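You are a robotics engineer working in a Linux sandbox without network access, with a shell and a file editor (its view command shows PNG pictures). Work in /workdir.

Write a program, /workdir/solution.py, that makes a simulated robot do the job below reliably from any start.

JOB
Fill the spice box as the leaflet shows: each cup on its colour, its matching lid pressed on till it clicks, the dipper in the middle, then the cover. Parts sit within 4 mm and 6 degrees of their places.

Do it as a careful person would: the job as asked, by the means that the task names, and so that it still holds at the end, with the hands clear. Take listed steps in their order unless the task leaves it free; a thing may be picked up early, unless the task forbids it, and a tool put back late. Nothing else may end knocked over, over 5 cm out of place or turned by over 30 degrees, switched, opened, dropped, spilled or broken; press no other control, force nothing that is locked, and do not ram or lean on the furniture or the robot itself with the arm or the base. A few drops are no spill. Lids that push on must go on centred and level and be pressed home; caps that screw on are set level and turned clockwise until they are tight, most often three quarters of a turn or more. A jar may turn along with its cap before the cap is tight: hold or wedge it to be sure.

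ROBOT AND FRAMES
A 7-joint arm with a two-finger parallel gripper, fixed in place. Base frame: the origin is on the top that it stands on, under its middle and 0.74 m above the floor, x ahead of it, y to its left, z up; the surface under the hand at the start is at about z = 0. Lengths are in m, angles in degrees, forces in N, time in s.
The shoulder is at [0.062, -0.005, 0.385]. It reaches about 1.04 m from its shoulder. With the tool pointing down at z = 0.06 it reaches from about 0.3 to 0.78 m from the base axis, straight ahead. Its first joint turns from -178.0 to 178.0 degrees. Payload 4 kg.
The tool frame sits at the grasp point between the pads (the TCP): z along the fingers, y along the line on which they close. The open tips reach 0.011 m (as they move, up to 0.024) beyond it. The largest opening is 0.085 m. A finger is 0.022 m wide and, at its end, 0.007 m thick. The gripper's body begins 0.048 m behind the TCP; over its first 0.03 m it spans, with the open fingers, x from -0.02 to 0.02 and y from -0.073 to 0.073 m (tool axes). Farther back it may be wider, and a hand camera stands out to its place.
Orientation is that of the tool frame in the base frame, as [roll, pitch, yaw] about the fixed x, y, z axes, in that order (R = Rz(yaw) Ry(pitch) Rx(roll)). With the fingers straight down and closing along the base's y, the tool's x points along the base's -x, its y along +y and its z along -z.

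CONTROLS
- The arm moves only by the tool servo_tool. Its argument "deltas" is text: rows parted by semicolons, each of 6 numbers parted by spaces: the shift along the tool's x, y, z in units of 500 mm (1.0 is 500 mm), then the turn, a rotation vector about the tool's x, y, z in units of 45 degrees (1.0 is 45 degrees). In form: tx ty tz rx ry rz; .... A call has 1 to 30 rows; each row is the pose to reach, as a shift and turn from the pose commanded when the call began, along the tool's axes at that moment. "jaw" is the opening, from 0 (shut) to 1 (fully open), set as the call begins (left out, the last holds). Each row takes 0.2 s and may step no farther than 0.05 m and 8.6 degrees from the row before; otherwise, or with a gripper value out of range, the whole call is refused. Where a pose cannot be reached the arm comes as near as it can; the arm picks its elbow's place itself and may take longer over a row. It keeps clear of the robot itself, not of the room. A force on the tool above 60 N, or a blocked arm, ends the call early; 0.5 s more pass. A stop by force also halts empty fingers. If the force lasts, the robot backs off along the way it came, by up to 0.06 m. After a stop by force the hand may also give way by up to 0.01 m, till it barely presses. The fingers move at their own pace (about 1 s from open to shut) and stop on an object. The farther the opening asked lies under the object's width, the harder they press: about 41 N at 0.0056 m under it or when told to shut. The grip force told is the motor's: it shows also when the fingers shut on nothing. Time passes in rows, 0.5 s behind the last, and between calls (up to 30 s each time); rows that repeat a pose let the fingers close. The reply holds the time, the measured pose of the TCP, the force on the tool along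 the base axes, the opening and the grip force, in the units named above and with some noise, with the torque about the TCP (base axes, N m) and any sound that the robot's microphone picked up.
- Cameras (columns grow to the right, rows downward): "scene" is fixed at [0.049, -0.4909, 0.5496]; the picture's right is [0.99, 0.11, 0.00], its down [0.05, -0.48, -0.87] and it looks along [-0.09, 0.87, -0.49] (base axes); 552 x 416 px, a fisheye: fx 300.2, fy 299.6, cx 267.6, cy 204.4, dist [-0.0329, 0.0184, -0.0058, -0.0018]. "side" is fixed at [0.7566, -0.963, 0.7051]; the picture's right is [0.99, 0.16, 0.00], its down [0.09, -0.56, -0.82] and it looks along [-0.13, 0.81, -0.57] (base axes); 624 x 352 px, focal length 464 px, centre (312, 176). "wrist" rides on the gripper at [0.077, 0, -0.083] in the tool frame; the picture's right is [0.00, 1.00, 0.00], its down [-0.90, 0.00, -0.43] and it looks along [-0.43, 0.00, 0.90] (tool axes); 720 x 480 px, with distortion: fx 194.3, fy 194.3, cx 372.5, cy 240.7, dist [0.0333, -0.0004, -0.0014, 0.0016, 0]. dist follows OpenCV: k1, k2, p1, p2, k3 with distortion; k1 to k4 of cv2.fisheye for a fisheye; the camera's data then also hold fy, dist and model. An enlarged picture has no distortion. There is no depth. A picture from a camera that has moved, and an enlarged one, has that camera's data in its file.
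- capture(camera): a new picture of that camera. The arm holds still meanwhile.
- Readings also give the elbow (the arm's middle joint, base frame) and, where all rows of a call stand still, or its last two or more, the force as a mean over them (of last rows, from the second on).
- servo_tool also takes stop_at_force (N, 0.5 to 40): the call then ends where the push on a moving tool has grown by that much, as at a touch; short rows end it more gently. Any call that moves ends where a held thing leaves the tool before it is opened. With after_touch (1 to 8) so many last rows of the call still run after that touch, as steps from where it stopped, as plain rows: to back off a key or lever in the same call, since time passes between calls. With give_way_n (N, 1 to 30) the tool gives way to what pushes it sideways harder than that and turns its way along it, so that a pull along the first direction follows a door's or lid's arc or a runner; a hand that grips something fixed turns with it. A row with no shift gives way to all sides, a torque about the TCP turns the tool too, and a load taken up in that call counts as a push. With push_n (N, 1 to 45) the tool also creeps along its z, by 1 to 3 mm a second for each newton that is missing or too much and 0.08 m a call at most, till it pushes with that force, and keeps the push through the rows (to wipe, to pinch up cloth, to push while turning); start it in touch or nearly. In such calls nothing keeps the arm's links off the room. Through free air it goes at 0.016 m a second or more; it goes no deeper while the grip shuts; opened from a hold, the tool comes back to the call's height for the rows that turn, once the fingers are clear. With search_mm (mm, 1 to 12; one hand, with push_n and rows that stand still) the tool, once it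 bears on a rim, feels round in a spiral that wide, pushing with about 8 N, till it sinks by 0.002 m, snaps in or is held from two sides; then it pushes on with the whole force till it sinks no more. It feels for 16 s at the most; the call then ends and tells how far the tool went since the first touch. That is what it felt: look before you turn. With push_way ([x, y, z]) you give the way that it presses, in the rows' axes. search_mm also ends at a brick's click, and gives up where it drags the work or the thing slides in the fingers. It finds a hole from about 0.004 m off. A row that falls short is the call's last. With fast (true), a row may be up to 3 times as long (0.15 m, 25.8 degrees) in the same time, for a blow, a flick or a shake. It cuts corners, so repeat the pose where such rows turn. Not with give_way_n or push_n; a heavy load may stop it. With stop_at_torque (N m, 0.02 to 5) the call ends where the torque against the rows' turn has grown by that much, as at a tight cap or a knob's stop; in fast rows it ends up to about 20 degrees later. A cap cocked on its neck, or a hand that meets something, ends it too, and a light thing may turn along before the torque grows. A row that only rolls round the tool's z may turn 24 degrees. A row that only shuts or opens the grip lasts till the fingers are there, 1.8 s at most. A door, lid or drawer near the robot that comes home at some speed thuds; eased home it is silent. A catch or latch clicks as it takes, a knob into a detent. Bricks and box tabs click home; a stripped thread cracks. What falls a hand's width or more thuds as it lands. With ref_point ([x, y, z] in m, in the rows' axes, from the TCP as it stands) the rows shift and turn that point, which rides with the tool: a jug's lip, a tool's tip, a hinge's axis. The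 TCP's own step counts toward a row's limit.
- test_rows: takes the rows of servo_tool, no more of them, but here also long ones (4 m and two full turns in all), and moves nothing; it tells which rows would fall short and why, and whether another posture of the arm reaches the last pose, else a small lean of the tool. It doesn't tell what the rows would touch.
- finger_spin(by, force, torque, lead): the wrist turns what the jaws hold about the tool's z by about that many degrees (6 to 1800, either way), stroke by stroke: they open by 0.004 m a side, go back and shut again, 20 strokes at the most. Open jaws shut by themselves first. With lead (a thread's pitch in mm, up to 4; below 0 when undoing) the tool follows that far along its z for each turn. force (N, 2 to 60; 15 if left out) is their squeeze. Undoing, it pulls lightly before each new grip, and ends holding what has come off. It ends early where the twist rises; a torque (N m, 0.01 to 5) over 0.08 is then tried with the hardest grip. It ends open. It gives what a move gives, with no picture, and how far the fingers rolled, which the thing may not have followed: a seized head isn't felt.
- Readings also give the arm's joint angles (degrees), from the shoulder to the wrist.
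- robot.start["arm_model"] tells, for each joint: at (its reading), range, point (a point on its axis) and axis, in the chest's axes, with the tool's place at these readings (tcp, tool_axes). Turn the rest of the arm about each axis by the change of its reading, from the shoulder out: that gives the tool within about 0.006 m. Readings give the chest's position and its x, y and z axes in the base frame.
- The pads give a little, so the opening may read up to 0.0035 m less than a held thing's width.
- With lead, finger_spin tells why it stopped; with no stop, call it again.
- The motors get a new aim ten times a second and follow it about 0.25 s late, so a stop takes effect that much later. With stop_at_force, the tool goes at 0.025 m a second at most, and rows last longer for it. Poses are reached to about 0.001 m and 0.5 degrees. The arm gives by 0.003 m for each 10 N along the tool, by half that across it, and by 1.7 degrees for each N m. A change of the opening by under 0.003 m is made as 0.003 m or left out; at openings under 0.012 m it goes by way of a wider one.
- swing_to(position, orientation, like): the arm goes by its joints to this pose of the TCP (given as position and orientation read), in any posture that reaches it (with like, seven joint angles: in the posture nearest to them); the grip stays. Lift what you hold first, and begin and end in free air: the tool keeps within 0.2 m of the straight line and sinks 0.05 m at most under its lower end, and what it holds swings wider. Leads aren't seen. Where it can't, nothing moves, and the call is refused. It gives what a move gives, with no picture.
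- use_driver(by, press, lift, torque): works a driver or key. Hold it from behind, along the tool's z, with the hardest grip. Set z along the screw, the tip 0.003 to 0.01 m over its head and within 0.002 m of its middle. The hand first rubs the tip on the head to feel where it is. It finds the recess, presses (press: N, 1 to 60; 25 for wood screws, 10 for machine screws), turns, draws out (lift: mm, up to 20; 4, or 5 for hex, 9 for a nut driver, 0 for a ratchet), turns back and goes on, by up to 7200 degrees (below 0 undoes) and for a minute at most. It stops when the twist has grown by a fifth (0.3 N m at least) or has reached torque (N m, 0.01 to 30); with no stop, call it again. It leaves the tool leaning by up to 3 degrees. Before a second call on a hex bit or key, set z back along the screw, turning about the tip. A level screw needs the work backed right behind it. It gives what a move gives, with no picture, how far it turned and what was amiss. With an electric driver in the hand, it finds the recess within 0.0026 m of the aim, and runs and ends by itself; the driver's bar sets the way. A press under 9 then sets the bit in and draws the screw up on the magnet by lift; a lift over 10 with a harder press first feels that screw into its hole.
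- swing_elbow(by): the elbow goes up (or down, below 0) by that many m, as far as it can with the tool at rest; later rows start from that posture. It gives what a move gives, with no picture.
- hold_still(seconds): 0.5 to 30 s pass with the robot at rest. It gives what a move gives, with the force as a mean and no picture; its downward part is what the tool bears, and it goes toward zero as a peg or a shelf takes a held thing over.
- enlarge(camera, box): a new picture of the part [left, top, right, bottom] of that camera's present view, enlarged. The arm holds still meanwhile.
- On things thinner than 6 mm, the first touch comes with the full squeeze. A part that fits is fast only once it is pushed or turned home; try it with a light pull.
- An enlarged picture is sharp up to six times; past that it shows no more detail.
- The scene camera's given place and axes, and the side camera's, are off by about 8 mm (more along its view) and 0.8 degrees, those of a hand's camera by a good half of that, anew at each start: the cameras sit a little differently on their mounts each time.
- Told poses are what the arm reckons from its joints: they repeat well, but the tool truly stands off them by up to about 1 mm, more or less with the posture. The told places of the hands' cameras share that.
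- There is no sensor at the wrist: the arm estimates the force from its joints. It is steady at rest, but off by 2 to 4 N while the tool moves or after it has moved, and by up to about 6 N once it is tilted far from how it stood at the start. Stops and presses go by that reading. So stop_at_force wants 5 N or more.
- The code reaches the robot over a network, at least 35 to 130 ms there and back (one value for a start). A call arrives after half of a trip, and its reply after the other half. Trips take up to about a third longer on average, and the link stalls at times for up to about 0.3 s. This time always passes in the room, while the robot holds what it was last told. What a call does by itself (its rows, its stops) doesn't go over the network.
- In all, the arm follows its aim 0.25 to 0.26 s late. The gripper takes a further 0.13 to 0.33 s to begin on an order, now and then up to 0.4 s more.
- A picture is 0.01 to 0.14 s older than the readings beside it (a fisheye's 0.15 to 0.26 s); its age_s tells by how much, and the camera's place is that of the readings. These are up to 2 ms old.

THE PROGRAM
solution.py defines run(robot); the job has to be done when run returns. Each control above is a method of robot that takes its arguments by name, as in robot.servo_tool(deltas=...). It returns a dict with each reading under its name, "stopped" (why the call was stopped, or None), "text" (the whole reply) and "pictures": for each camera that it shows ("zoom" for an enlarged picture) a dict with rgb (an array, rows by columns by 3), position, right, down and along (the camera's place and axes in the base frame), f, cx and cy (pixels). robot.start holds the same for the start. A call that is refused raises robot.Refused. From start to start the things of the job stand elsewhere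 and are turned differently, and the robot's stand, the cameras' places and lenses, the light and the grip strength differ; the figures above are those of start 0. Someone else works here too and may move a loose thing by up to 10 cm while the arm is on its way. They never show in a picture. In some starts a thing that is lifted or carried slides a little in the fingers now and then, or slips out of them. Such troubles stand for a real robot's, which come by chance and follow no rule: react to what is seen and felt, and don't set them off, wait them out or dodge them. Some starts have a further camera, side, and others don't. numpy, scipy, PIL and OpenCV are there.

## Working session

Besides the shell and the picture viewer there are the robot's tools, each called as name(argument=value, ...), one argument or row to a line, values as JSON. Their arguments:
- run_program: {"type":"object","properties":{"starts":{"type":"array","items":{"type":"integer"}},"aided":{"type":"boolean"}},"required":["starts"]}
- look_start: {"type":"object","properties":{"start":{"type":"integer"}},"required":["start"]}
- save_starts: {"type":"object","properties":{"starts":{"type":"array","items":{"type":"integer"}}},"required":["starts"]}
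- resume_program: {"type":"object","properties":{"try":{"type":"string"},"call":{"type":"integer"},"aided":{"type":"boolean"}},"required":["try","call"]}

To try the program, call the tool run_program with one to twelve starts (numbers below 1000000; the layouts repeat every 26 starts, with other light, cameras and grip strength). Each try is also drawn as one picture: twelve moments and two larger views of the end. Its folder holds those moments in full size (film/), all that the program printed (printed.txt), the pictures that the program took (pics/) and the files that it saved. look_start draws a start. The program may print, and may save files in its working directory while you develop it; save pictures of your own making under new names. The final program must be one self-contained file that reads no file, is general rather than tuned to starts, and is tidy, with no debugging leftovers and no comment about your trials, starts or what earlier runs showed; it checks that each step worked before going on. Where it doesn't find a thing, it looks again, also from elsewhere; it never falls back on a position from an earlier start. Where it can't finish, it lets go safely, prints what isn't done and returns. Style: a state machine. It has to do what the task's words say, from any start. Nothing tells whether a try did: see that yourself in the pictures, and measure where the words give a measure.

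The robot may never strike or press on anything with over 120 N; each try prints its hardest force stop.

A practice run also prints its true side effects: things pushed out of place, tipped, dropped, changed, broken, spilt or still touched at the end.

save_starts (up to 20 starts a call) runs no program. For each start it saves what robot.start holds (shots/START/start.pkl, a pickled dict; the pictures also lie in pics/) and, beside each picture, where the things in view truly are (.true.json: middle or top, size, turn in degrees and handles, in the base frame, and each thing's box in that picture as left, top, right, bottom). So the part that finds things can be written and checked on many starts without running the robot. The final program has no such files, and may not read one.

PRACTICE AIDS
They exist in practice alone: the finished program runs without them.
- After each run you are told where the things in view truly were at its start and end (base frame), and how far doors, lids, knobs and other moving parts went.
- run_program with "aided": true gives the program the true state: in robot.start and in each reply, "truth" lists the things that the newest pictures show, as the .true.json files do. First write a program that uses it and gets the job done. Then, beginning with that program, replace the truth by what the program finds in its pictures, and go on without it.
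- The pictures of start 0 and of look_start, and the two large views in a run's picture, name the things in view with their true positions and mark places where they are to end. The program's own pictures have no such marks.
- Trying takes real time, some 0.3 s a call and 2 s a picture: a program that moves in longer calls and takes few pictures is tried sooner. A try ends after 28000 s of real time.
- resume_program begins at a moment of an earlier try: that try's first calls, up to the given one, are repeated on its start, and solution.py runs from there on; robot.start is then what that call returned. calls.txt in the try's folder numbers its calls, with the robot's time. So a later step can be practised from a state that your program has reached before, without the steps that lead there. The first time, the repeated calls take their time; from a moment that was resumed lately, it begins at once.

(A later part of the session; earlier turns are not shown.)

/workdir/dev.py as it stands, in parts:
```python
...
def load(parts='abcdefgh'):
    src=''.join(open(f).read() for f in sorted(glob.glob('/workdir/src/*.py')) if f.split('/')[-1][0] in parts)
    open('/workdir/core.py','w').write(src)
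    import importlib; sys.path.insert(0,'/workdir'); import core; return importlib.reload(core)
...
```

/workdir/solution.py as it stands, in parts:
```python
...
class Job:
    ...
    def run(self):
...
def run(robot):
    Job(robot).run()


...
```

```bash
cd /workdir; cat src/z_dev.py; cat build.sh; wc -l src/*.py; cat drops.txt
```

```text
# ---- development wrapper ----
import pickle, time, traceback, copy, resource
_NAMES={'yellow cup':'turmeric cup','red cup':'chilli cup','white cup':'salt cup','green cup':'cardamom cup','black cup':'pepper cup','dipper':'brass dipper','cover':'spice box cover','box':'spice box',**{f'{c} lid':f'{c} knobbed lid' for c in('yellow','red','white','green','black')}}
def run(robot):
    np.set_printoptions(precision=1,suppress=True,legacy='1.25',linewidth=200)
    G=globals(); LOG=open('log.txt','w',buffering=1); EV=[]; T={}; t0=time.time(); n=[0]; cur=['start']
    def log(*a): print(*a,file=LOG)
    def snap(): 
        return dict(state=cur[0],thing=job.thing.name,call=n[0],opening=job.arm.opening,error=inverse(job.eye.told_mount)@job.eye.mount,cal=job.eye.calibrated,
            poses={t.name:(None if t.pose is None else t.pose.copy(),t.placed) for t in [job.room.box,job.room.board,job.room.leaflet]+job.room.parts},
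            grasp=job.grasp and (job.grasp.tool.copy(),job.grasp.width),goal=job.goal,holding=job.holding,aim=job.arm.aim.copy(),tool=job.arm.pose,truth=dict(T))
    class R:
        Refused=robot.Refused; start=robot.start
        def __getattr__(s,k):
            def f(**kw):
                z=getattr(robot,k)(**kw); n[0]+=1
                for t in z.get('truth') or []: T[t['name']]=dict(t,call=n[0])
                if k=='enlarge': EV.append(dict(snap(),pic={a:b for a,b in z['pictures']['zoom'].items() if a!='rgb'}))
                else:
                    ex=[l for l in z['text'].splitlines() if l.startswith('heard')]+([z['stopped'][:70]] if z['stopped'] else [])
                    if 'search_mm' in kw: ex.append(' | '.join(l for l in z['text'].splitlines() if 'search' in l or 'feel' in l or 'felt' in l or 'touch' in l))
                    if ex or 'stop_at_force' in kw or cur[0] in('grip','release'): log('      #%d'%n[0],(np.array(z['position'])*1000),'F',z['force'],'op %.1f'%(z['opening']*1000),z['grasp_force'],kw.get('stop_at_force',''),*ex)
                    if JOINTS or 'short' in z['text']: log('        J#%d'%n[0],k if k!='servo_tool' else '',z['joint angles'],'elbow %.2f'%z['elbow'][2],'twist %.0f'%twist_of(job.arm.aim),*[l[:200] for l in z['text'].splitlines() if 'short' in l or 'reach' in l])
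                    low[0]=min(low[0],z['elbow'][2])
                return z
            return f
    low=[1.]
    job=Job(R())
    def miss(t):
        if t.pose is None: return t.name+' NONE'
        s='%s %s t%.1f'%(t.name,origin(t.pose)*1000,tilt(t.pose))+('' if t.shape.round else ' y%.1f'%bearing(t.pose[:3,0]))
        tr=T.get(_NAMES.get(t.name))
        if tr and tr['call']>=n[0]-1: s+=' ERR %s t%s y%s'%((origin(t.pose)+axis(t.pose)*max(x[2] for x in t.shape.solids)/2-tr['centre'])*1000,tr['tilt'],tr['yaw'])
        return s
    def spy(name,show):
        fn=G[name]
        def f(*a,**k):
            r=fn(*a,**k); log('     ',name,show(r,a)); return r
        G[name]=f
    sh=lambda r,a:'None' if r[0] is None else '%s t%.1f y%.0f share %.2f'%(origin(r[0])*1000,tilt(r[0]),bearing(r[0][:3,0]),r[1])
    for k in('find_box','find_cover','find_board','find_leaflet','find_filled_box'): spy(k,sh)
    spy('find_held',lambda r,a:sh(r,a)+' slid %s turn %s'%((lambda d:(origin(d)*1000,turn_of(d)))(inverse(a[2].tool)@r[0]@a[1].tool)))
    spy('calibrate',lambda r,a:'%s %s %s'%(origin(r)*1000,origin(a[0].mount)*1000,turn_of(inverse(a[0].told_mount)@a[0].mount).round(2).tolist()))
    spy('plan_grasp',lambda r,a:r and 'w%.0f lean %.0f pick twist %.0f lean %s'%(r.width*1000,angle_between(axis(r.tool),-UP),twist_of(a[1].pose@r.tool),yaw_and_lean(a[1].pose@r.tool)[1]))
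    spy('plan_landing',lambda r,a:'%s stopover %s twist %.0f'%(origin(r[0])*1000,r[1],twist_of(r[0]@a[2].tool)))
    spy('rummage',lambda r,a:'%s truth %s'%(r if r is None else origin(r)*1000,[(t['centre'],t['tilt'],n[0]-t['call']) for t in [T.get(_NAMES[a[1].name])] if t]))
    ex=G['examine']
    def examine(*a,**k):
        r=ex(*a,**k)
        if cur[0] in('approach','check','inspect'): log('      examine',len(a[2]),sh(r,a))
        return r
    G['examine']=examine; ft=G['polish']
    def fit(shape,*a,**k):
        r=ft(shape,*a,**k)
        if cur[0] in('align','inspect','check') and len(a)==3 and len(a[0])>30 and (shape is BOX or cur[0]=='align'): log('      fit',sh(r,a))
        return r
    G['polish']=fit
    def wrap_state(name):
        fn=getattr(job,name)
        def f():
            cur[0]=name; log('#%d %.0fs t=%.0f %s [%s]'%(n[0],time.time()-t0,job.arm.reply['clock'],name.upper(),job.thing.name))
            try: r=fn()
            except Exception as e:
                log('   !!',repr(e)); raise
            if name=='list_parts' and ONLY: job.room.parts.sort(key=lambda t:t.name not in ONLY)
            if name=='check' and ONLY and all(t.placed for t in job.room.parts if t.name in ONLY): return job.finish
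            if name in('list_parts',): [log('     ',miss(t)) for t in job.room.parts]
            if name=='inspect': log('      unplaced',[t.name for t in job.room.parts if not t.placed and t.pose is not None and job.room.is_over_box(t)])
            if name in('approach','check','seek'): log('     ',miss(job.thing),'' if name!='check' else 'goal %s y%.1f'%(origin(job.goal)*1000,bearing(job.goal[:3,0])))
            if name=='set_down': log('      short %.1f lateral %s'%((job.held_pose()[2,3]-job.goal[2,3])*1000,origin(job.held_pose()-job.goal)[:2]*1000))
            if name=='press': log('      short %.1f'%((job.held_pose()[2,3]-job.goal[2,3])*1000))
            return r
        setattr(job,name,f)
    for k in STATES: wrap_state(k)
    import builtins,random
    G['print']=lambda *a:(log('PRINT',*a),builtins.print(*a) if not DROP or 'Not done' in a[0] or 'Error' in a[0] or 'filled' in a[0] else 0)
    if DROP:
        rnd=random.Random(str(robot.start['joint angles'])+str(DROP)); dropped=set(); mv=job.move
        def move(goal,*on,**k):
            if cur[0]=='carry_over' and job.thing.name not in dropped and not job.stopover:
                dropped.add(job.thing.name)
                if rnd.random()<DROP.get(job.thing.name.split()[-1],0):
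                    pts=np.vstack([hand_points(job.arm.opening),carry(inverse(job.grasp.tool),job.thing.shape.skin)])
                    path=route(job.room,job.arm.aim,job.arm.twist,goal,pts,job.thing); i=max(1,min(len(path)-1,int(len(path)*rnd.uniform(*DROP['span']))))
                    job.arm.follow(path[:i]); job.arm.follow(path[i:i+3],opening=job.grasp.width+0.02); job.thing.tries-=1
                    log('DROP',job.thing.name,i,len(path)); raise Trouble('forced drop')
            return mv(goal,*on,**k)
        job.move=move
    try: job.run()
    except Exception: log(traceback.format_exc()); print(traceback.format_exc()[-900:])
    finally:
        builtins.print('real %.0fs calls %d pics %d elbow %.2f mem %d'%(time.time()-t0,n[0],len(EV),low[0],resource.getrusage(0).ru_maxrss/1024))
        start=dict(robot.start); start['pictures']={'wrist':start['pictures']['wrist']}
        pickle.dump(dict(start=start,ev=EV,end=snap()),open('events.pkl','wb'))
import os
ONLY=open('/workdir/only.txt').read().split(',') if os.path.exists('/workdir/only.txt') else None; JOINTS=True
DROP=eval(open('/workdir/drops.txt').read()) if os.path.exists('/workdir/drops.txt') else None
STATES='survey list_parts choose_part inspect put_aside approach grip carry_over align set_down press release check recover seek seek_box finish give_up'.split()
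#!/bin/sh
cd /workdir; cat src/[a-h]_*.py > solution.py; [ "$1" = final ] || cat src/z_dev.py >> solution.py; python3 -m pyflakes solution.py 2>/dev/null; python3 -c "import solution"
  130 src/a_base.py
  176 src/b_arm.py
  126 src/c_eye.py
  223 src/d_shape.py
  218 src/e_room.py
  371 src/f_find.py
  133 src/g_plan.py
  415 src/h_job.py
   33 src/z_collect.py
  100 src/z_dev.py
 1925 total
dict(cup=1,lid=0.7,dipper=1,cover=1,span=(0.25,0.97))
```

```bash
cd /workdir; sed -i 's/^import pickle, time, traceback, copy, resource/import pickle, time, traceback, copy, resource, builtins/; s/def log(\*a): print(\*a,file=LOG)/def log(*a): builtins.print(*a,file=LOG)/; s/    import builtins,random/    import random/' src/z_dev.py; ./build.sh; cat src/h_job.py
```

```text
# ---------------------------------------------------------------------------------------------
# The job
# ---------------------------------------------------------------------------------------------

WHOLE_VIEW = (0, 0, 720, 480)
RINGS = ((0.36, 15, (80, 27, -27, -80)), (0.43, 35, (55, 18, -18, -55)), (0.38, 25, (70, 35, 0, -35, -70)))
TILES = (((-0.11, -0.1), (-0.13, 0.09), (-0.39, 0.09), (-0.38, -0.08)), ((-0.25, 0.0), (0.05, 0.1), (0.06, -0.14)),
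         ((-0.25, -0.2), (-0.55, 0.0), (0.33, 0.1), (0.33, -0.12)))
TABLE = patch([0.35, 0.0], 0.85, 0.008, BOARD_TOP)
TABLE = TABLE[(norm(TABLE) > 0.2) & (norm(TABLE) < 1.0) & (TABLE[:, 0] > -0.15)]
TOUCH = 8.0                       # N
PRESSES = ((18.0, 0.001), (30.0, 0.0015), (40.0, 0.002), (40.0, 0.003))     # N, and m a row
SQUEEZE = 0.007                   # the jaws are told to shut this far under a thing's width
ENTRY = 0.016                     # above its place, a thing is lowered slowly from here on
MAX_TRIES = 12                    # for each thing; a stopover counts as one


class Job:
    """The state machine. Each state does one step, checks it and gives the next state."""

    def __init__(self, robot):
        self.robot, self.arm, self.room = robot, Arm(robot), Room()
        self.eye = Eye(self.arm)
        self.thing = self.room.box          # what the present step is about
        self.grasp = self.goal = None
        self.holding = self.stopover = False
        self.in_doubt = False               # whether the box and what is in it are due to be inspected
        self.overviews, self.rings = [], []
        self.views = []                     # close pictures of the thing
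        self.searches = []                  # the points that were looked at, each with the pose it was seen from
        self.shunned = []                   # poses in which a grip failed

    def run(self):
        state = self.survey
        while state is not None:
            try:
                state = state()
            except (Trouble, self.robot.Refused) as trouble:
                print(f'{self.thing.name}: {trouble}')
                self.thing.tries += 1
                state = self.recover if self.thing.tries < MAX_TRIES else self.give_up
        undone = [thing.name for thing in self.room.parts if not thing.placed]
        print(f'Not done: {", ".join(undone)}.' if undone else 'The spice box is filled and covered.')

    # Moving

    def move(self, goal, *onward, opening=None):
        """Go to the goal by a clear way, and straight on through further poses."""
        points = hand_points(max(self.arm.opening, opening or 0.0))
        if self.holding:
            points = np.vstack([points, carry(inverse(self.grasp.tool), self.thing.shape.skin)])
        held = self.thing if self.holding else None
        self.arm.go(*route(self.room, self.arm.aim, self.arm.twist, goal, points, held), *onward, opening=opening)

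    def straighten(self):
        """Bring the arm back to its plain posture if the wrist has flipped over or the elbow has sunk aside."""
        joints = self.arm.joints
        if abs(joints[4]) > 110:            # flipping back moves the hand least where it is in line with the forearm
            side = 0.0 if self.room.board.pose is None else bearing(self.room.on_board(-0.25, 0.0) - SHOULDER)
            twist = np.copysign(90.0, joints[4])
            self.move(hand_pose(0.5 * heading(side) + [SHOULDER[0], 0.0, 0.5], side, 55) @ spin(-twist))
            self.arm.repose([side, 10, 0, 100, 0, 10, twist])
        elif abs(joints[2]) > 40:
            self.arm.raise_elbow()

    def held_pose(self):
        return self.arm.pose @ inverse(self.grasp.tool)

    def shortfall(self):
        return self.held_pose()[2, 3] - self.goal[2, 3]

    def lift(self):
        """Take the held thing straight up till it passes over the others."""
        lowest = carry(self.held_pose(), self.thing.shape.skin)[:, 2].min()
        self.arm.go(raised(self.arm.aim, max(self.room.carrying_height(self.thing) - lowest, 0.0)), step=0.02)

    def hover(self):
        """The tool's pose with the held thing over its goal, as high as it is carried."""
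        return raised(self.goal, max(self.room.carrying_height(self.thing) - self.goal[2, 3], 0.02)) @ self.grasp.tool

    def let_go(self):
        self.arm.jaws(self.grasp.width + LOOSE)
        self.holding, self.arm.aim = False, self.arm.pose
        self.arm.go(backed(self.arm.aim), step=0.02)

    def lower_and_let_go(self):
        self.arm.feel(raised(self.arm.aim, -self.arm.aim[2, 3]), TOUCH, step=0.004)
        self.thing.pose = self.held_pose()
        self.let_go()

    # Looking

    def view(self, point, radius, distance, seen_from=(), along=None):
        """Go where the point can be seen from this far, and take a picture."""
        self.straighten()
        self.move(viewpoint(self.room, self.eye, self.arm.aim, point, distance, seen_from, along), opening=FULL_OPENING)
        return self.eye.look(point, radius)

    def new_view(self, point, radius, distance):
        """Like view, from another side than the last times."""
        shot = self.view(point, radius, distance, [tool for at, tool in self.searches if norm(at - point) < 0.05][-3:])
        self.searches.append((point, shot.tool))
        return shot

    def side_view(self, seen_from=()):
        """A close picture of the part; of a standing dipper, one that faces its handle."""
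        thing = self.thing
        along = 0.3 * thing.pose[:3, 0] - UP if thing.shape is DIPPER and tilt(thing.pose) < 45 else None
        return self.view(thing.middle, thing.shape.radius + 0.015, 0.2, seen_from, along)

    def look_at_thing(self):
        return self.eye.look(self.thing.middle, self.thing.shape.radius + 0.015)

    def scan(self, name, finder):
        """Take overviews, ring by ring round the robot, till the finder is sure of its thing."""
        while True:
            pose, share = finder([shot.without([]) for shot in self.overviews])
            if share > SURE:
                return pose
            if not self.rings:
                raise Trouble(f'the {name} is not to be seen')
            reach, lean, bearings = self.rings.pop(0)
            for side in np.copysign(1.0, self.arm.aim[1, 3]) * np.array(bearings):
                self.move(hand_pose(reach * heading(side) + [SHOULDER[0], 0.0, 0.35], side, lean), opening=FULL_OPENING)
                self.overviews.append(self.eye.enlarge(WHOLE_VIEW))

    def study_box(self, shots, distance):
        """Add three pictures of the box from unlike sides, and calibrate the camera on all of them."""
        box = self.room.box
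        shots += [self.new_view(box.middle, 0.135, distance) for _ in range(3)]
        box.pose = calibrate(self.eye, box.pose, shots)

    def measure_box(self, shot):
        """See where the box is, if that is about where it was."""
        room = self.room
        shot = shot.without(room.known(but=room.box))
        pose, share = polish(BOX, seeds_round(BOX, room.box.pose, 0.006, 0.001, around(3, 1)), [shot], SLIDES_AND_SPINS)
        if share > SURE:
            room.move_box(pose)
        return share > SURE

    def measure_cup(self, cup, shot):
        pose, share = polish(CUP, seeds_round(CUP, cup.pose, 0.004, 0.001), [shot], SLIDES)
        found = share > SURE and has_its_colour(cup, pose, shot)
        if found:
            cup.pose = pose
        return found

    def measure_held(self):
        """See how the thing sits in the fingers. False if it isn't there."""
        self.thing.pose = self.held_pose()
        shot = self.look_at_thing()
        pose, share = find_held(self.thing.shape, self.grasp, shot)
        if share > SURE:
            self.thing.pose, self.grasp = pose, Grasp(inverse(pose) @ shot.tool, self.grasp.width, self.grasp.cost)
        return share > SURE

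    def measure_thing(self, shots):
        thing = self.thing
        pose = recognise(thing, shots, self.room.levels_at(thing.middle, thing.shape))
        if pose is None:
            thing.lose()
            raise Trouble('it is not where it was')
        thing.pose = pose

    # The states

    def survey(self):
        """Find the box, calibrate the camera on it, and find what stands round it."""
        room, shots = self.room, []
        self.overviews, self.rings = [], list(RINGS)
        room.box.pose = self.scan('box', lambda views: find_box(TABLE, views))
        self.study_box(shots, 0.42)
        beside = TABLE[norm(TABLE - origin(room.box.pose)) > 0.2]
        room.cover.pose = self.scan('cover', lambda views: find_cover(beside, views))
        room.board.pose = self.scan('board', lambda views: find_board(room.box, room.cover, views))
        room.leaflet.pose = self.scan('leaflet', lambda views: find_leaflet(room.board.pose, views))
        self.study_box(shots, 0.24)
        room.box.pose = turned_by_colours(room, room.box.pose, [shot.without([]) for shot in shots[3:]])
        self.overviews = []
        return self.list_parts

    def list_parts(self):
        """Find the loose cups, lids and the dipper, looking farther afield for what is missing."""
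        room, shots = self.room, []
        places = carry(room.board.pose, grid(around(0.66, 0.004), around(0.3, 0.004), [0.0]))
        for tiles in TILES:
            wanted = [thing for thing in room.parts if thing.pose is None]
            if wanted:
                shots += [self.new_view(room.on_board(*tile), 0.19, 0.38) for tile in tiles]
                take_stock(room, wanted, places, shots)
        return self.choose_part

    def choose_part(self):
        """Go on with a missing part, else the first one not in its place; one that keeps failing waits its turn."""
        room = self.room
        undone = [thing for thing in room.parts if not thing.placed]
        if not undone:
            return self.finish
        due = [thing for thing in undone if thing.pose is None or thing.shape is undone[0].shape]
        self.thing, self.views = min(due, key=lambda thing: (thing.tries // 3, thing.pose is not None)), []
        if self.thing.tries >= MAX_TRIES:
            return self.give_up
        if self.thing.pose is None:
            return self.seek
        if self.in_doubt and not any(thing.pose is not None and room.is_over_box(thing) for thing in undone):
            return self.inspect
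        return self.approach

    def inspect(self):
        """Measure the box, and see that all that was put in it is still in its place."""
        room = self.room
        shot = self.new_view(room.box.middle, 0.125, 0.22)
        if not self.measure_box(shot):
            return self.seek_box
        for part in [lid if lid.placed else cup for cup, lid in zip(room.cups, room.lids)] + [room.dipper]:
            if part.placed:
                pose = recognise(part, [shot], room.levels_at(part.middle, part.shape))
                part.pose = part.pose if pose is None else pose
                part.placed = pose is not None and room.in_place(part)
        self.in_doubt = False
        return self.choose_part

    def approach(self):
        """Choose a grasp, stand off from it and make sure of the part's pose and colour."""
        room, thing = self.room, self.thing
        if room.in_place(thing):
            self.views = [self.side_view()]
            return self.check
        self.grasp = plan_grasp(room, thing, self.arm.aim, self.shunned)
        stand_offs = [backed(thing.pose @ self.grasp.tool)] if self.grasp else []
        there = any(norm(origin(way)) < 0.03 and norm(turn_of(way)) < 20
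                    for way in (inverse(self.arm.aim) @ pose for pose in stand_offs))
        to_take = (1 if self.grasp and thing.shape.round and room.stands_flat(thing) else 2) - len(self.views)
        if to_take < 0 and not self.grasp:
            raise Trouble('there is no way to grip it')
        if to_take < 0 or (to_take == 0 and there):
            return self.grip
        if to_take == 2 or not self.grasp or (there and self.views):
            self.views.append(self.side_view(stand_offs + [shot.tool for shot in self.views[-1:]]))
        else:
            self.straighten()
            self.move(stand_offs[0], opening=self.grasp.width + WIDE)
            self.views.append(self.look_at_thing())
        self.measure_thing(self.views[-2:])
        return self.approach

    def grip(self):
        """Go down round the part, ready to stop at a touch, and shut the jaws on it."""
        tool = self.thing.pose @ self.grasp.tool
        self.shunned.append(tool)
        self.move(backed(tool), backed(tool, 0.052), backed(tool, 0.035), opening=self.grasp.width + WIDE)
        if self.arm.feel(tool, TOUCH, step=0.004) and norm(origin(self.arm.pose) - origin(tool)) > 0.002:
            raise Trouble('the fingers touched something')
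        self.arm.jaws(self.grasp.width - SQUEEZE)
        if not self.arm.grips(self.grasp.width):
            raise Trouble('the jaws did not shut on it as they should')
        self.holding, self.shunned, self.thing.clicked = True, [], False
        return self.carry_over

    def carry_over(self):
        """Take the part to over its place, or to a stopover if this grasp won't do there."""
        if self.thing is self.room.cover and self.in_doubt:
            return self.put_aside
        self.lift()
        self.goal, self.stopover = plan_landing(self.room, self.thing, self.grasp, self.arm.aim)
        hover = self.hover()
        aside = shifted(hover, -0.03 * heading(yaw_and_lean(hover)[0]))     # from here the cup shows beside its lid
        self.move(aside if self.thing.shape is LID and np.isfinite(strain(aside)) else hover)
        return self.align

    def align(self):
        """Measure the place and then the part in the fingers, and bring the one over the other."""
        room, thing = self.room, self.thing
        thing.pose = self.held_pose()
        if not self.stopover and thing is not room.cover:
            target = room.cups[thing.colour] if thing.shape is LID else room.box
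            shot = self.eye.look(target.middle, target.shape.radius + 0.01)
            if not (self.measure_box(shot) if target is room.box else self.measure_cup(target, shot.without([thing]))):
                return self.seek_box
        if not self.measure_held():
            raise Trouble('it is not to be seen in the fingers')
        self.goal, stopover = plan_landing(room, thing, self.grasp, self.arm.aim)
        if stopover != self.stopover:
            return self.carry_over
        hover, entry = self.hover(), raised(self.goal, ENTRY) @ self.grasp.tool
        self.move(hover, *np.linspace(hover, entry, 5) if thing is not room.cover else [])
        return self.set_down

    def set_down(self):
        """Lower the part till it bears, and tell from the height whether it went in."""
        tool = self.goal @ self.grasp.tool
        self.arm.heard = ''
        self.in_doubt |= self.thing.shape in (DIPPER, COVER) and not self.stopover
        touched = self.thing is self.room.cover and self.arm.feel(raised(tool, ENTRY), TOUCH, step=0.004)
        if not (touched or self.arm.feel(raised(tool, -0.012), TOUCH) or self.stopover):
            raise Trouble('it met nothing to stand on')
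        to_press = self.thing.shape is LID and not self.stopover
        allowed = 0.0055 if to_press else 0.0035
        if allowed < self.shortfall() < ENTRY - 0.001:
            self.arm.feel_round(10.0, 0.003)
        if self.shortfall() > allowed:
            raise Trouble(f'it bears {1000 * self.shortfall():.0f} mm too high')
        return self.press if to_press else self.release

    def press(self):
        """Press the lid straight down, harder each time, till it clicks."""
        for force, step in PRESSES:
            start = self.arm.aim
            if not self.arm.feel(raised(start, -0.012 - force * GIVE), force, step):
                self.arm.follow([start])
            if 'snap' in self.arm.heard or 'click' in self.arm.heard:
                self.thing.clicked = True
                return self.release
        raise Trouble('it does not click')

    def release(self):
        self.thing.pose = self.goal
        self.let_go()
        if self.stopover:
            self.thing.tries += 1
            return self.choose_part
        self.views = [self.side_view() if self.thing is self.room.dipper else self.look_at_thing()]
        return self.check

    def check(self):
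        """See that the part is in its place. If it seems not to be, the box may have shifted under it."""
        room, thing = self.room, self.thing
        self.measure_thing(self.views)
        if not room.in_place(thing) and thing is not room.cover:
            if not self.measure_box(self.new_view(room.box.middle, 0.125, 0.22)):
                return self.seek_box
        if not room.in_place(thing):
            raise Trouble('it does not sit as it should')
        thing.placed = True
        return self.choose_part

    def recover(self):
        """After any trouble: get clear, and go on from what the hand turns out to hold."""
        if self.thing is self.room.box:
            return self.survey
        if self.holding and self.thing.clicked:
            return self.release
        if self.holding and self.arm.grips(self.grasp.width):
            self.lift()
            self.straighten()
            return self.carry_over if self.measure_held() else self.put_aside
        if self.holding:
            self.holding, self.in_doubt, self.thing.pose = False, True, self.held_pose()
            self.thing.lose()
        if self.grasp and self.room.clearance(self.arm.pose, hand_points(self.arm.opening)) < 0.02:
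            self.let_go()
        return self.choose_part

    def put_aside(self):
        """Set the part down at a free spot, however it sits in the fingers, to begin anew with it."""
        self.lift()
        self.goal, _ = plan_landing(self.room, self.thing, self.grasp, self.arm.aim, aside=True)
        self.move(self.hover())
        self.lower_and_let_go()
        return self.choose_part

    def seek(self):
        """Look for the part round where it went missing, and then ever farther from there."""
        room, thing = self.room, self.thing
        last = room.on_board(*TILES[1][0]) if thing.lost_at is None else thing.lost_at
        spots = np.vstack([[*last[:2], 0.03], patch(last, 0.6, 1.4 * SEARCH_REACH, 0.03)])
        spots = spots[(room.fixed_gap(spots) > 0.0) & (norm(spots) < 1.0) & (spots[:, 0] > -0.15)]
        for middle in spots[np.argsort(norm(spots - last))][:4 + 2 * thing.tries]:
            with suppress(Trouble):
                shots = [self.new_view(middle, 0.12 + thing.shape.radius, 0.33) for _ in range(2)]
                thing.pose = rummage(room, thing, middle, shots)
            if thing.pose is not None:
                return self.choose_part
        thing.tries += 1
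        raise Trouble('it is not to be seen')

    def seek_box(self):
        """Find the box anew, with all that is in it."""
        room = self.room
        room.box.tries += 1
        if room.box.tries > MAX_TRIES:
            return self.give_up
        if self.holding:
            self.move(max((raised(self.arm.aim, by) for by in (0.0, 0.04, 0.08, 0.12)),
                          key=lambda tool: tool[2, 3] * np.isfinite(strain(tool))))
            self.thing.pose = self.held_pose()
            shot = self.eye.look(room.box.middle, 0.23).without([self.thing])
        else:
            shot = self.new_view(room.box.middle, 0.23, 0.35)
        pose, share = find_filled_box(room, shot)
        before, self.in_doubt = room.box.middle, True
        if share > SURE:
            room.move_box(turned_by_colours(room, pose, [shot]))
        if self.holding:
            return self.carry_over if norm(room.box.middle - before) > 0.004 else self.put_aside
        if share < SURE:
            raise Trouble('the box is not to be seen')
        return self.choose_part

    def finish(self):
        """Take the hand well clear."""
        self.arm.follow([raised(self.arm.aim, 0.08)], opening=FULL_OPENING)

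    def give_up(self):
        """Set down what the hand holds, at a free spot if it gets there, and take the hand clear."""
        for way_out in (self.release if self.thing.clicked else self.put_aside, self.lower_and_let_go):
            if self.holding:
                with suppress(Trouble, self.robot.Refused):
                    way_out()
        return self.finish


def run(robot):
    Job(robot).run()
```

```bash
cd /workdir; cat src/a_base.py src/b_arm.py src/c_eye.py
```

```text
"""Fill the spice box: five cups, five lids, the dipper and the cover, in that order.

All that is known of the room comes from the hand camera. Each thing is found by fitting a model
of its edges to enlarged pictures, and is measured anew before it is gripped, while it is held and
after it is let go. A state machine (class Job) takes the steps one by one and checks each.

Lengths are in m and angles in degrees unless said otherwise. A pose is a 4 x 4 matrix. A thing's
own frame has its origin in the middle of its foot and its z along its axis.
"""
import itertools
from contextlib import suppress
from dataclasses import dataclass
from functools import cached_property

import cv2
import numpy as np
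from scipy.ndimage import maximum_filter
from scipy.optimize import least_squares, linear_sum_assignment
from scipy.spatial.transform import Rotation

UP = np.array([0.0, 0.0, 1.0])


# ---------------------------------------------------------------------------------------------
# Poses
# ---------------------------------------------------------------------------------------------

def norm(v, keepdims=False):
    return np.sqrt(np.sum(np.square(v), axis=-1, keepdims=keepdims))


def unit(v):
    return v / np.maximum(norm(v, keepdims=True), 1e-12)


def wrap(angle):
    return (angle + 180.0) % 360.0 - 180.0


def heading(angle):
    """The level unit vector(s) at this bearing."""
    angle = np.radians(angle)
    return np.stack([np.cos(angle), np.sin(angle), np.zeros_like(angle)], axis=-1)


def bearing(v):
    return np.degrees(np.arctan2(v[..., 1], v[..., 0]))


def angle_between(a, b):
    return np.degrees(np.arccos(np.clip(np.sum(unit(a) * unit(b), axis=-1), -1.0, 1.0)))


def frame(origin=(0.0, 0.0, 0.0), axes=np.eye(3)):
    """The pose(s) with this origin and these axes (as columns)."""
    origin = np.asarray(origin, float)
    pose = np.zeros(np.broadcast_shapes(origin.shape[:-1], axes.shape[:-2]) + (4, 4))
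    pose[..., :3, :3], pose[..., :3, 3], pose[..., 3, 3] = axes, origin, 1.0
    return pose


def turn(vector):
    """The pose(s) turned by this rotation vector, in degrees."""
    vector = np.array(vector, float)
    axes = Rotation.from_rotvec(vector.reshape(-1, 3), degrees=True).as_matrix()
    return frame(axes=axes.reshape(vector.shape[:-1] + (3, 3)))


def spin(angle):
    return turn(np.multiply.outer(angle, UP))


def pitch(angle):
    return turn(np.multiply.outer(angle, [0.0, 1.0, 0.0]))


def turn_of(pose):
    """The rotation vector of a pose, in degrees."""
    return Rotation.from_matrix(pose[..., :3, :3]).as_rotvec(degrees=True)


def origin(pose):
    return pose[..., :3, 3]


def axis(pose):
    return pose[..., :3, 2]


def tilt(pose):
    return angle_between(axis(pose), UP)


def inverse(pose):
    return np.linalg.inv(pose)


def shifted(pose, by):
    return frame(origin(pose) + by, pose[..., :3, :3])


def raised(pose, by):
    return shifted(pose, np.multiply.outer(by, UP))


def carry(pose, points):
    """Points given in the frame of the pose(s), in the frame that the pose is given in."""
    return points @ np.swapaxes(pose[..., :3, :3], -1, -2) + origin(pose)[..., None, :]


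def swing(start, end):
    """The rotation vector that takes one direction to another by the shortest way."""
    return unit(np.cross(start, end)) * angle_between(start, end)[..., None]


def twinned(pose, like):
    """The pose of a round thing, spun about its axis so as to lie nearest to another."""
    return frame(origin(pose), (turn(swing(axis(like), axis(pose))) @ like)[:3, :3])


def grid(*ranges):
    return np.array(list(itertools.product(*ranges)), float)


def around(reach, step):
    """Even steps from -reach to reach, zero among them."""
    count = int(round(reach / step))
    return np.arange(-count, count + 1) * step


# ---------------------------------------------------------------------------------------------
# The arm and the hand
# ---------------------------------------------------------------------------------------------

SHOULDER = np.array([0.06, 0.0, 0.385])
UPPER_ARM, FOREARM, HAND_LENGTH = 0.421, 0.314, 0.31
WRIST_SPAN = (0.252, 0.724)       # from the shoulder to the wrist, a little inside the joints' ranges
MAX_TWIST, MAX_BEND, MAX_LEAN = 160.0, 112.0, 58.0
FULL_OPENING = 0.085
GIVE = 0.0003                     # the arm gives by this much for each N along the tool
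FINGERS_DOWN = turn([180.0, 0.0, 0.0])


def hand_pose(position, yaw, lean=0.0):
    """The tool with its camera toward yaw and its fingers leaning that way by lean."""
    return shifted(spin(yaw) @ FINGERS_DOWN @ pitch(lean), position)


def wrist_of(tool):
    return origin(tool) - HAND_LENGTH * axis(tool) - SHOULDER


def yaw_and_lean(tool):
    """Split the tool's attitude into a yaw and a lean (a rotation vector in the yawed frame)."""
    lean = swing(-UP, axis(tool))
    yaw = bearing((turn(-lean) @ tool)[..., :3, 0])
    return yaw, np.einsum('...ij,...j->...i', spin(-yaw)[..., :3, :3], lean)


def twist_of(tool):
    """How far the camera's side of the hand is turned from facing away from the robot."""
    return wrap(yaw_and_lean(tool)[0] - bearing(wrist_of(tool)))


def arm_slack(tool):
    """By how much the arm reaches the pose(s), in m; 1 degree counts as 2 mm. Below 0 it doesn't."""
    wrist = wrist_of(tool)
    span = norm(wrist)
    at_wrist = np.arccos(np.clip((FOREARM ** 2 + span ** 2 - UPPER_ARM ** 2) / (2 * FOREARM * span), -1, 1))
    slope = np.arcsin(wrist[..., 2] / span) - at_wrist
    forearm = heading(bearing(wrist)) * np.cos(slope)[..., None] + np.multiply.outer(np.sin(slope), UP)
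    return np.minimum.reduce([span - WRIST_SPAN[0], WRIST_SPAN[1] - span,
                              0.002 * (MAX_BEND - angle_between(forearm, axis(tool)))])


def fingertip(opening):
    """How far the tips reach beyond the TCP: they swing on links as the jaws close."""
    return np.sqrt(0.0572 ** 2 - (opening / 2 - 0.005) ** 2) - 0.0325


def hand_blocks(opening):
    """The fingers and the palm as convex blocks in the tool frame: (half width, outline in y, z)."""
    pad, tip = opening / 2, fingertip(opening)
    finger = [(0.011, [(pad, tip), (pad + 0.007, tip), (pad + 0.007, tip - 0.038), (pad, tip - 0.038)]),
              (0.008, [(pad + 0.007, tip - 0.008), (pad + 0.012, tip - 0.018), (pad + 0.016, tip - 0.04),
                       (pad + 0.007, tip - 0.04)]),
              (0.0195, [(pad + 0.002, tip - 0.046), (pad + 0.016, tip - 0.043), (pad + 0.03, tip - 0.054),
                        (0.052 + pad / 2, -0.062), (0.04, -0.1), (0.006, -0.07)])]
    blocks = [(half, np.array(outline) * [side, 1]) for half, outline in finger for side in (-1, 1)]
    return blocks + [(0.03, np.array([(-0.035, -0.06), (0.035, -0.06), (0.035, -0.07), (-0.035, -0.07)]))]


def hand_points(opening):
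    """Points on the skin of the hand, its cameras and the wrist, in the tool frame."""
    points = []
    for half, outline in hand_blocks(opening):
        for a, b in zip(outline, np.roll(outline, -1, axis=0)):
            edge = np.linspace(a, b, 1 + int(norm(b - a) / 0.012), endpoint=False)
            points += [(x, y, z) for y, z in edge for x in (-half, 0.0, half)]
    points += list(grid([0.055, 0.08, 0.105], [-0.03, 0.0, 0.03], [-0.07, -0.12]))
    points += list(grid([0.085], [-0.05, 0.0, 0.05], [-0.15, -0.2]))
    points += [0.048 * heading(a) - z * UP for a in range(0, 360, 45) for z in (0.1, 0.16, 0.23, 0.31)]
    return np.array(points)


class Trouble(Exception):
    """A step did not work."""


class Arm:
    """Moves the tool through poses in the base frame and keeps the latest readings."""

    STEP, TURN, ROWS = 0.045, 8.0, 20

    def __init__(self, robot):
        self.robot, self.reply, self.heard = robot, robot.start, ''
        self.aim = self.pose

    @property
    def pose(self):
        axes = Rotation.from_euler('xyz', self.reply['orientation'], degrees=True).as_matrix()
        return frame(self.reply['position'], axes)

    @property
    def opening(self):
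        return self.reply['opening']

    @property
    def joints(self):
        return self.reply['joint angles']

    @property
    def twist(self):
        """The twist of the hand; near half a turn, the wrist joints tell which way round it got there."""
        twist, joints = twist_of(self.aim), self.joints
        if abs(twist) > 135 and twist * (joints[6] + joints[4] * np.cos(np.radians(joints[5]))) < 0:
            twist -= np.sign(twist) * 360
        return twist

    def _send(self, poses, **options):
        steps = inverse(self.aim) @ np.array(poses)
        rows = np.hstack([origin(steps) / 0.5, turn_of(steps) / 45.0])
        deltas = '; '.join(' '.join(f'{value:.6f}' for value in row) for row in rows)
        self.reply = self.robot.servo_tool(deltas=deltas, **options)
        self.heard += ' '.join(line for line in self.reply['text'].splitlines() if line.startswith('heard'))
        self.aim = self.pose if self.reply['stopped'] else poses[-1]
        return not self.reply['stopped']

    def follow(self, path, step=STEP, opening=None, **options):
        """Go through these poses on straight lines, a step a row. False if the move was stopped."""
        poses, last = [], self.aim
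        for goal in path:
            way = inverse(last) @ goal
            count = int(max(norm(origin(way)) / step, norm(turn_of(way)) / self.TURN)) + 1
            poses += [last @ shifted(turn(part * turn_of(way)), part * origin(way))
                      for part in np.arange(1, count + 1) / count]
            last = goal
        poses.append(last)
        if opening is not None:
            options['jaw'] = float(min(opening / FULL_OPENING, 1.0))
        calls = np.array_split(np.array(poses), (len(poses) - 1) // self.ROWS + 1)
        return all(self._send(rows, **options) for rows in calls)

    def go(self, *path, step=STEP, opening=None):
        """Move through free air, and make up for a small miss."""
        for way in (path, path[-1:]):
            if not self.follow(way, step, opening):
                raise Trouble(f'the arm was stopped on its way ({self.reply["stopped"]})')
            miss = inverse(self.aim) @ self.pose
            size = max(norm(origin(miss)) / 0.002, norm(turn_of(miss)) / 1.5)
            if size < 1:
                self.aim = self.aim @ shifted(turn(turn_of(miss) / 3), origin(miss) / 3)
                return
            self.aim = self.pose
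            if size > 5:
                break
        if size > 2:
            raise Trouble('the arm fell short of its goal')

    def raise_elbow(self):
        self.reply = self.robot.swing_elbow(by=0.4)

    def repose(self, joints):
        """Take the posture nearest to these joint angles; the tool ends where it is."""
        self.reply = self.robot.swing_to(position=self.reply['position'], orientation=self.reply['orientation'],
                                         like=[float(angle) for angle in joints])
        self.aim = self.pose

    def feel(self, goal, force, step=0.002):
        """Move slowly toward the goal. True if the push grew by that force on the way."""
        return not self.follow([goal], step, stop_at_force=force)

    def feel_round(self, force, reach):
        """Bear down with that force, and feel round in a spiral for a way to sink."""
        self._send([self.aim] * 2, push_n=force, search_mm=1000 * reach, push_way=list(-self.aim[2, :3]))
        self.aim = self.pose

    def grips(self, width):
        """Whether the jaws rest on something of this width."""
        return max(width - 0.004, 0.001) < self.opening < width + 0.0025

    def jaws(self, opening):
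        """Drive the fingers to this opening and wait till they rest."""
        self._send([self.aim], jaw=float(np.clip(opening / FULL_OPENING, 0.0, 1.0)))


# ---------------------------------------------------------------------------------------------
# The hand camera
# ---------------------------------------------------------------------------------------------

def sample(image, pixels):
    """The image's values at these pixels (an array of any shape, by 2); 0 outside it."""
    flat = np.ascontiguousarray(pixels, np.float32).reshape(-1, 2)
    padded = np.vstack([flat, np.zeros((1024 - len(flat) % 1024, 2), np.float32)]).reshape(-1, 1024, 2)
    values = cv2.remap(image, padded, None, cv2.INTER_LINEAR, borderMode=cv2.BORDER_CONSTANT)
    return values.reshape((-1,) + image.shape[2:])[:len(flat)].reshape(pixels.shape[:-1] + image.shape[2:])


class Shot:
    """An enlarged picture, which has no distortion, and where it was taken from."""

    def __init__(self, eye, picture, tool, opening, covers=()):
        self.eye, self.picture, self.tool, self.opening, self.covers = eye, picture, tool, opening, list(covers)
        self.rgb, self.f, self.centre = picture['rgb'], picture['f'], np.array([picture['cx'], picture['cy']])
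        self._fields = {}

    def without(self, things):
        """The same picture, but for where these things cover it."""
        bodies = [carry(thing.pose, body) for thing in things for body in thing.shape.bodies]
        return Shot(self.eye, self.picture, self.tool, self.opening, self.covers + bodies)

    @property
    def pose(self):
        return self.tool @ self.eye.mount

    def pixels(self, points, pose=None):
        pose = self.pose if pose is None else pose
        seen = (points - origin(pose)) @ pose[:3, :3]
        return seen[..., :2] / np.maximum(seen[..., 2:], 1e-3) * self.f + self.centre

    def rays(self, pixels):
        flat = (np.asarray(pixels, float) - self.centre) / self.f
        return unit(np.concatenate([flat, np.ones_like(flat[..., :1])], axis=-1) @ self.pose[:3, :3].T)

    def scale(self, point):
        """Pixels a metre at this point."""
        return self.f / max((point - origin(self.pose)) @ axis(self.pose), 0.02)

    def frames(self, points):
        pixels = self.pixels(points)
        return np.all((pixels >= 0) & (pixels < self.rgb.shape[1::-1]), axis=-1)

    def shows(self, points):
        return self.frames(points) & (sample(self.clear, self.pixels(points)) > 0.99)

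    @cached_property
    def clear(self):
        """1 where the picture is not covered by the hand or by other things."""
        mask = np.ones(self.rgb.shape[:2], np.uint8)
        blocks = hand_blocks(self.opening) + [(0.022, grid([-0.2, 0.2], [-0.04, -0.08]))]
        hand = [carry(self.tool, np.array([(x, y, z) for y, z in outline for x in (-half, half)]))
                for half, outline in blocks]
        for body in hand + self.covers:
            if np.all((body - origin(self.pose)) @ axis(self.pose) > 0.005):
                cv2.fillConvexPoly(mask, cv2.convexHull(self.pixels(body).astype(np.int32)), 0)
        margin = int(self.f * (0.008 if self.eye.calibrated else 0.045))
        mask = cv2.erode(mask, np.ones((2 * margin + 1,) * 2, np.uint8))
        mask[:3], mask[-3:], mask[:, :3], mask[:, -3:] = 0, 0, 0, 0
        return mask.astype(np.float32)

    @cached_property
    def smooth(self):
        """The picture with its grain smoothed and its shadows brightened."""
        return cv2.GaussianBlur(np.sqrt(255.0 * (self.rgb.astype(np.float32) + 8.0)), (0, 0), 1.0)

    @cached_property
    def edges(self):
        """For each pixel, an edge's direction as a doubled angle (cos, sin), faded where it is faint."""
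        dx, dy = (cv2.Sobel(self.smooth, cv2.CV_32F, *order, scale=1 / 8) for order in ((1, 0), (0, 1)))
        xx, yy, xy = (dx * dx).sum(-1), (dy * dy).sum(-1), (dx * dy).sum(-1)
        return np.dstack([xx - yy, 2 * xy]) * (self.clear / (xx + yy + self.faint ** 2))[..., None]

    @cached_property
    def faint(self):
        """The slope of colour, a pixel, from which on an edge counts."""
        slope = norm(np.diff(self.smooth[::4], axis=1))
        return float(1.2 + 2.0 * np.median(slope))

    @cached_property
    def brightness(self):
        return np.percentile(self.rgb[::4, ::4].max(-1), 70)

    def tints(self, points):
        """The colours at these points: red and blue against green, and brightness, all as logarithms."""
        red, green, blue = np.moveaxis(np.log(sample(self.rgb, self.pixels(points)) + 10.0), -1, 0)
        bright = np.maximum(np.maximum(red, green), blue) - np.log(self.brightness + 10.0)
        return np.stack([red - green, blue - green, bright], axis=-1)

    def edge_field(self, blur):
        """The edges spread over about that many pixels."""
        level = int(round(np.log2(max(blur, 0.7)) * 2))
        if level not in self._fields:
            blur = 2 ** (level / 2)
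            self._fields[level] = cv2.GaussianBlur(self.edges, (0, 0), blur) * float(np.hypot(1, blur / 1.6))
        return self._fields[level]


class Eye:
    """The hand camera; mount is its pose in the tool frame."""

    def __init__(self, arm):
        self.arm, self.lens = arm, arm.robot.start['pictures']['wrist']
        axes = Rotation.from_matrix(np.column_stack([self.lens[way] for way in ('right', 'down', 'along')]))
        self.mount = self.told_mount = inverse(arm.pose) @ frame(self.lens['position'], axes.as_matrix())
        self.calibrated = False

    def enlarge(self, box):
        reply = self.arm.robot.enlarge(camera='wrist', box=[int(edge) for edge in box])
        return Shot(self, reply['pictures']['zoom'], self.arm.pose, self.arm.opening)

    def look(self, point, radius):
        """A picture that holds the ball of this radius round the point."""
        seen = carry(inverse(self.arm.pose @ self.mount), point + radius * np.vstack([np.eye(3), -np.eye(3)]))
        flat = seen[:, :2] / np.maximum(seen[:, 2:], 0.02)
        flat *= 1 + self.lens['dist'][0] * np.minimum(norm(flat, keepdims=True), 2.0) ** 2
        pixels = flat * self.lens['f'] + [self.lens['cx'], self.lens['cy']]
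        size = np.array(self.lens['rgb'].shape[1::-1])
        half = np.minimum(max(0.55 * np.ptp(pixels, axis=0).max(), size[0] / 12) * np.array([1.0, 0.85]), size / 2)
        middle = np.clip((pixels.min(0) + pixels.max(0)) / 2, half, size - half)
        return self.enlarge([*(middle - half), *(middle + half)])
```

```bash
cd /workdir; mkdir -p /tmp/sm; cat > /tmp/sm/s.py <<'E'
import sys,pickle; sys.path.insert(0,'/workdir')
import solution as S
class Ref(Exception): pass
class R:
    Refused=Ref; start=pickle.load(open('/workdir/shots/0/start.pkl','rb'))
    def servo_tool(s,**k): raise Ref('no')
    enlarge=swing_to=swing_elbow=servo_tool
S.run(R())
E
cd /tmp/sm && python3 s.py | tail -5; tail -5 log.txt
```

```text
Still running in the background as job /tmp/bash_jobs.1000/9d20c3f6d830 (pid 5856).
```

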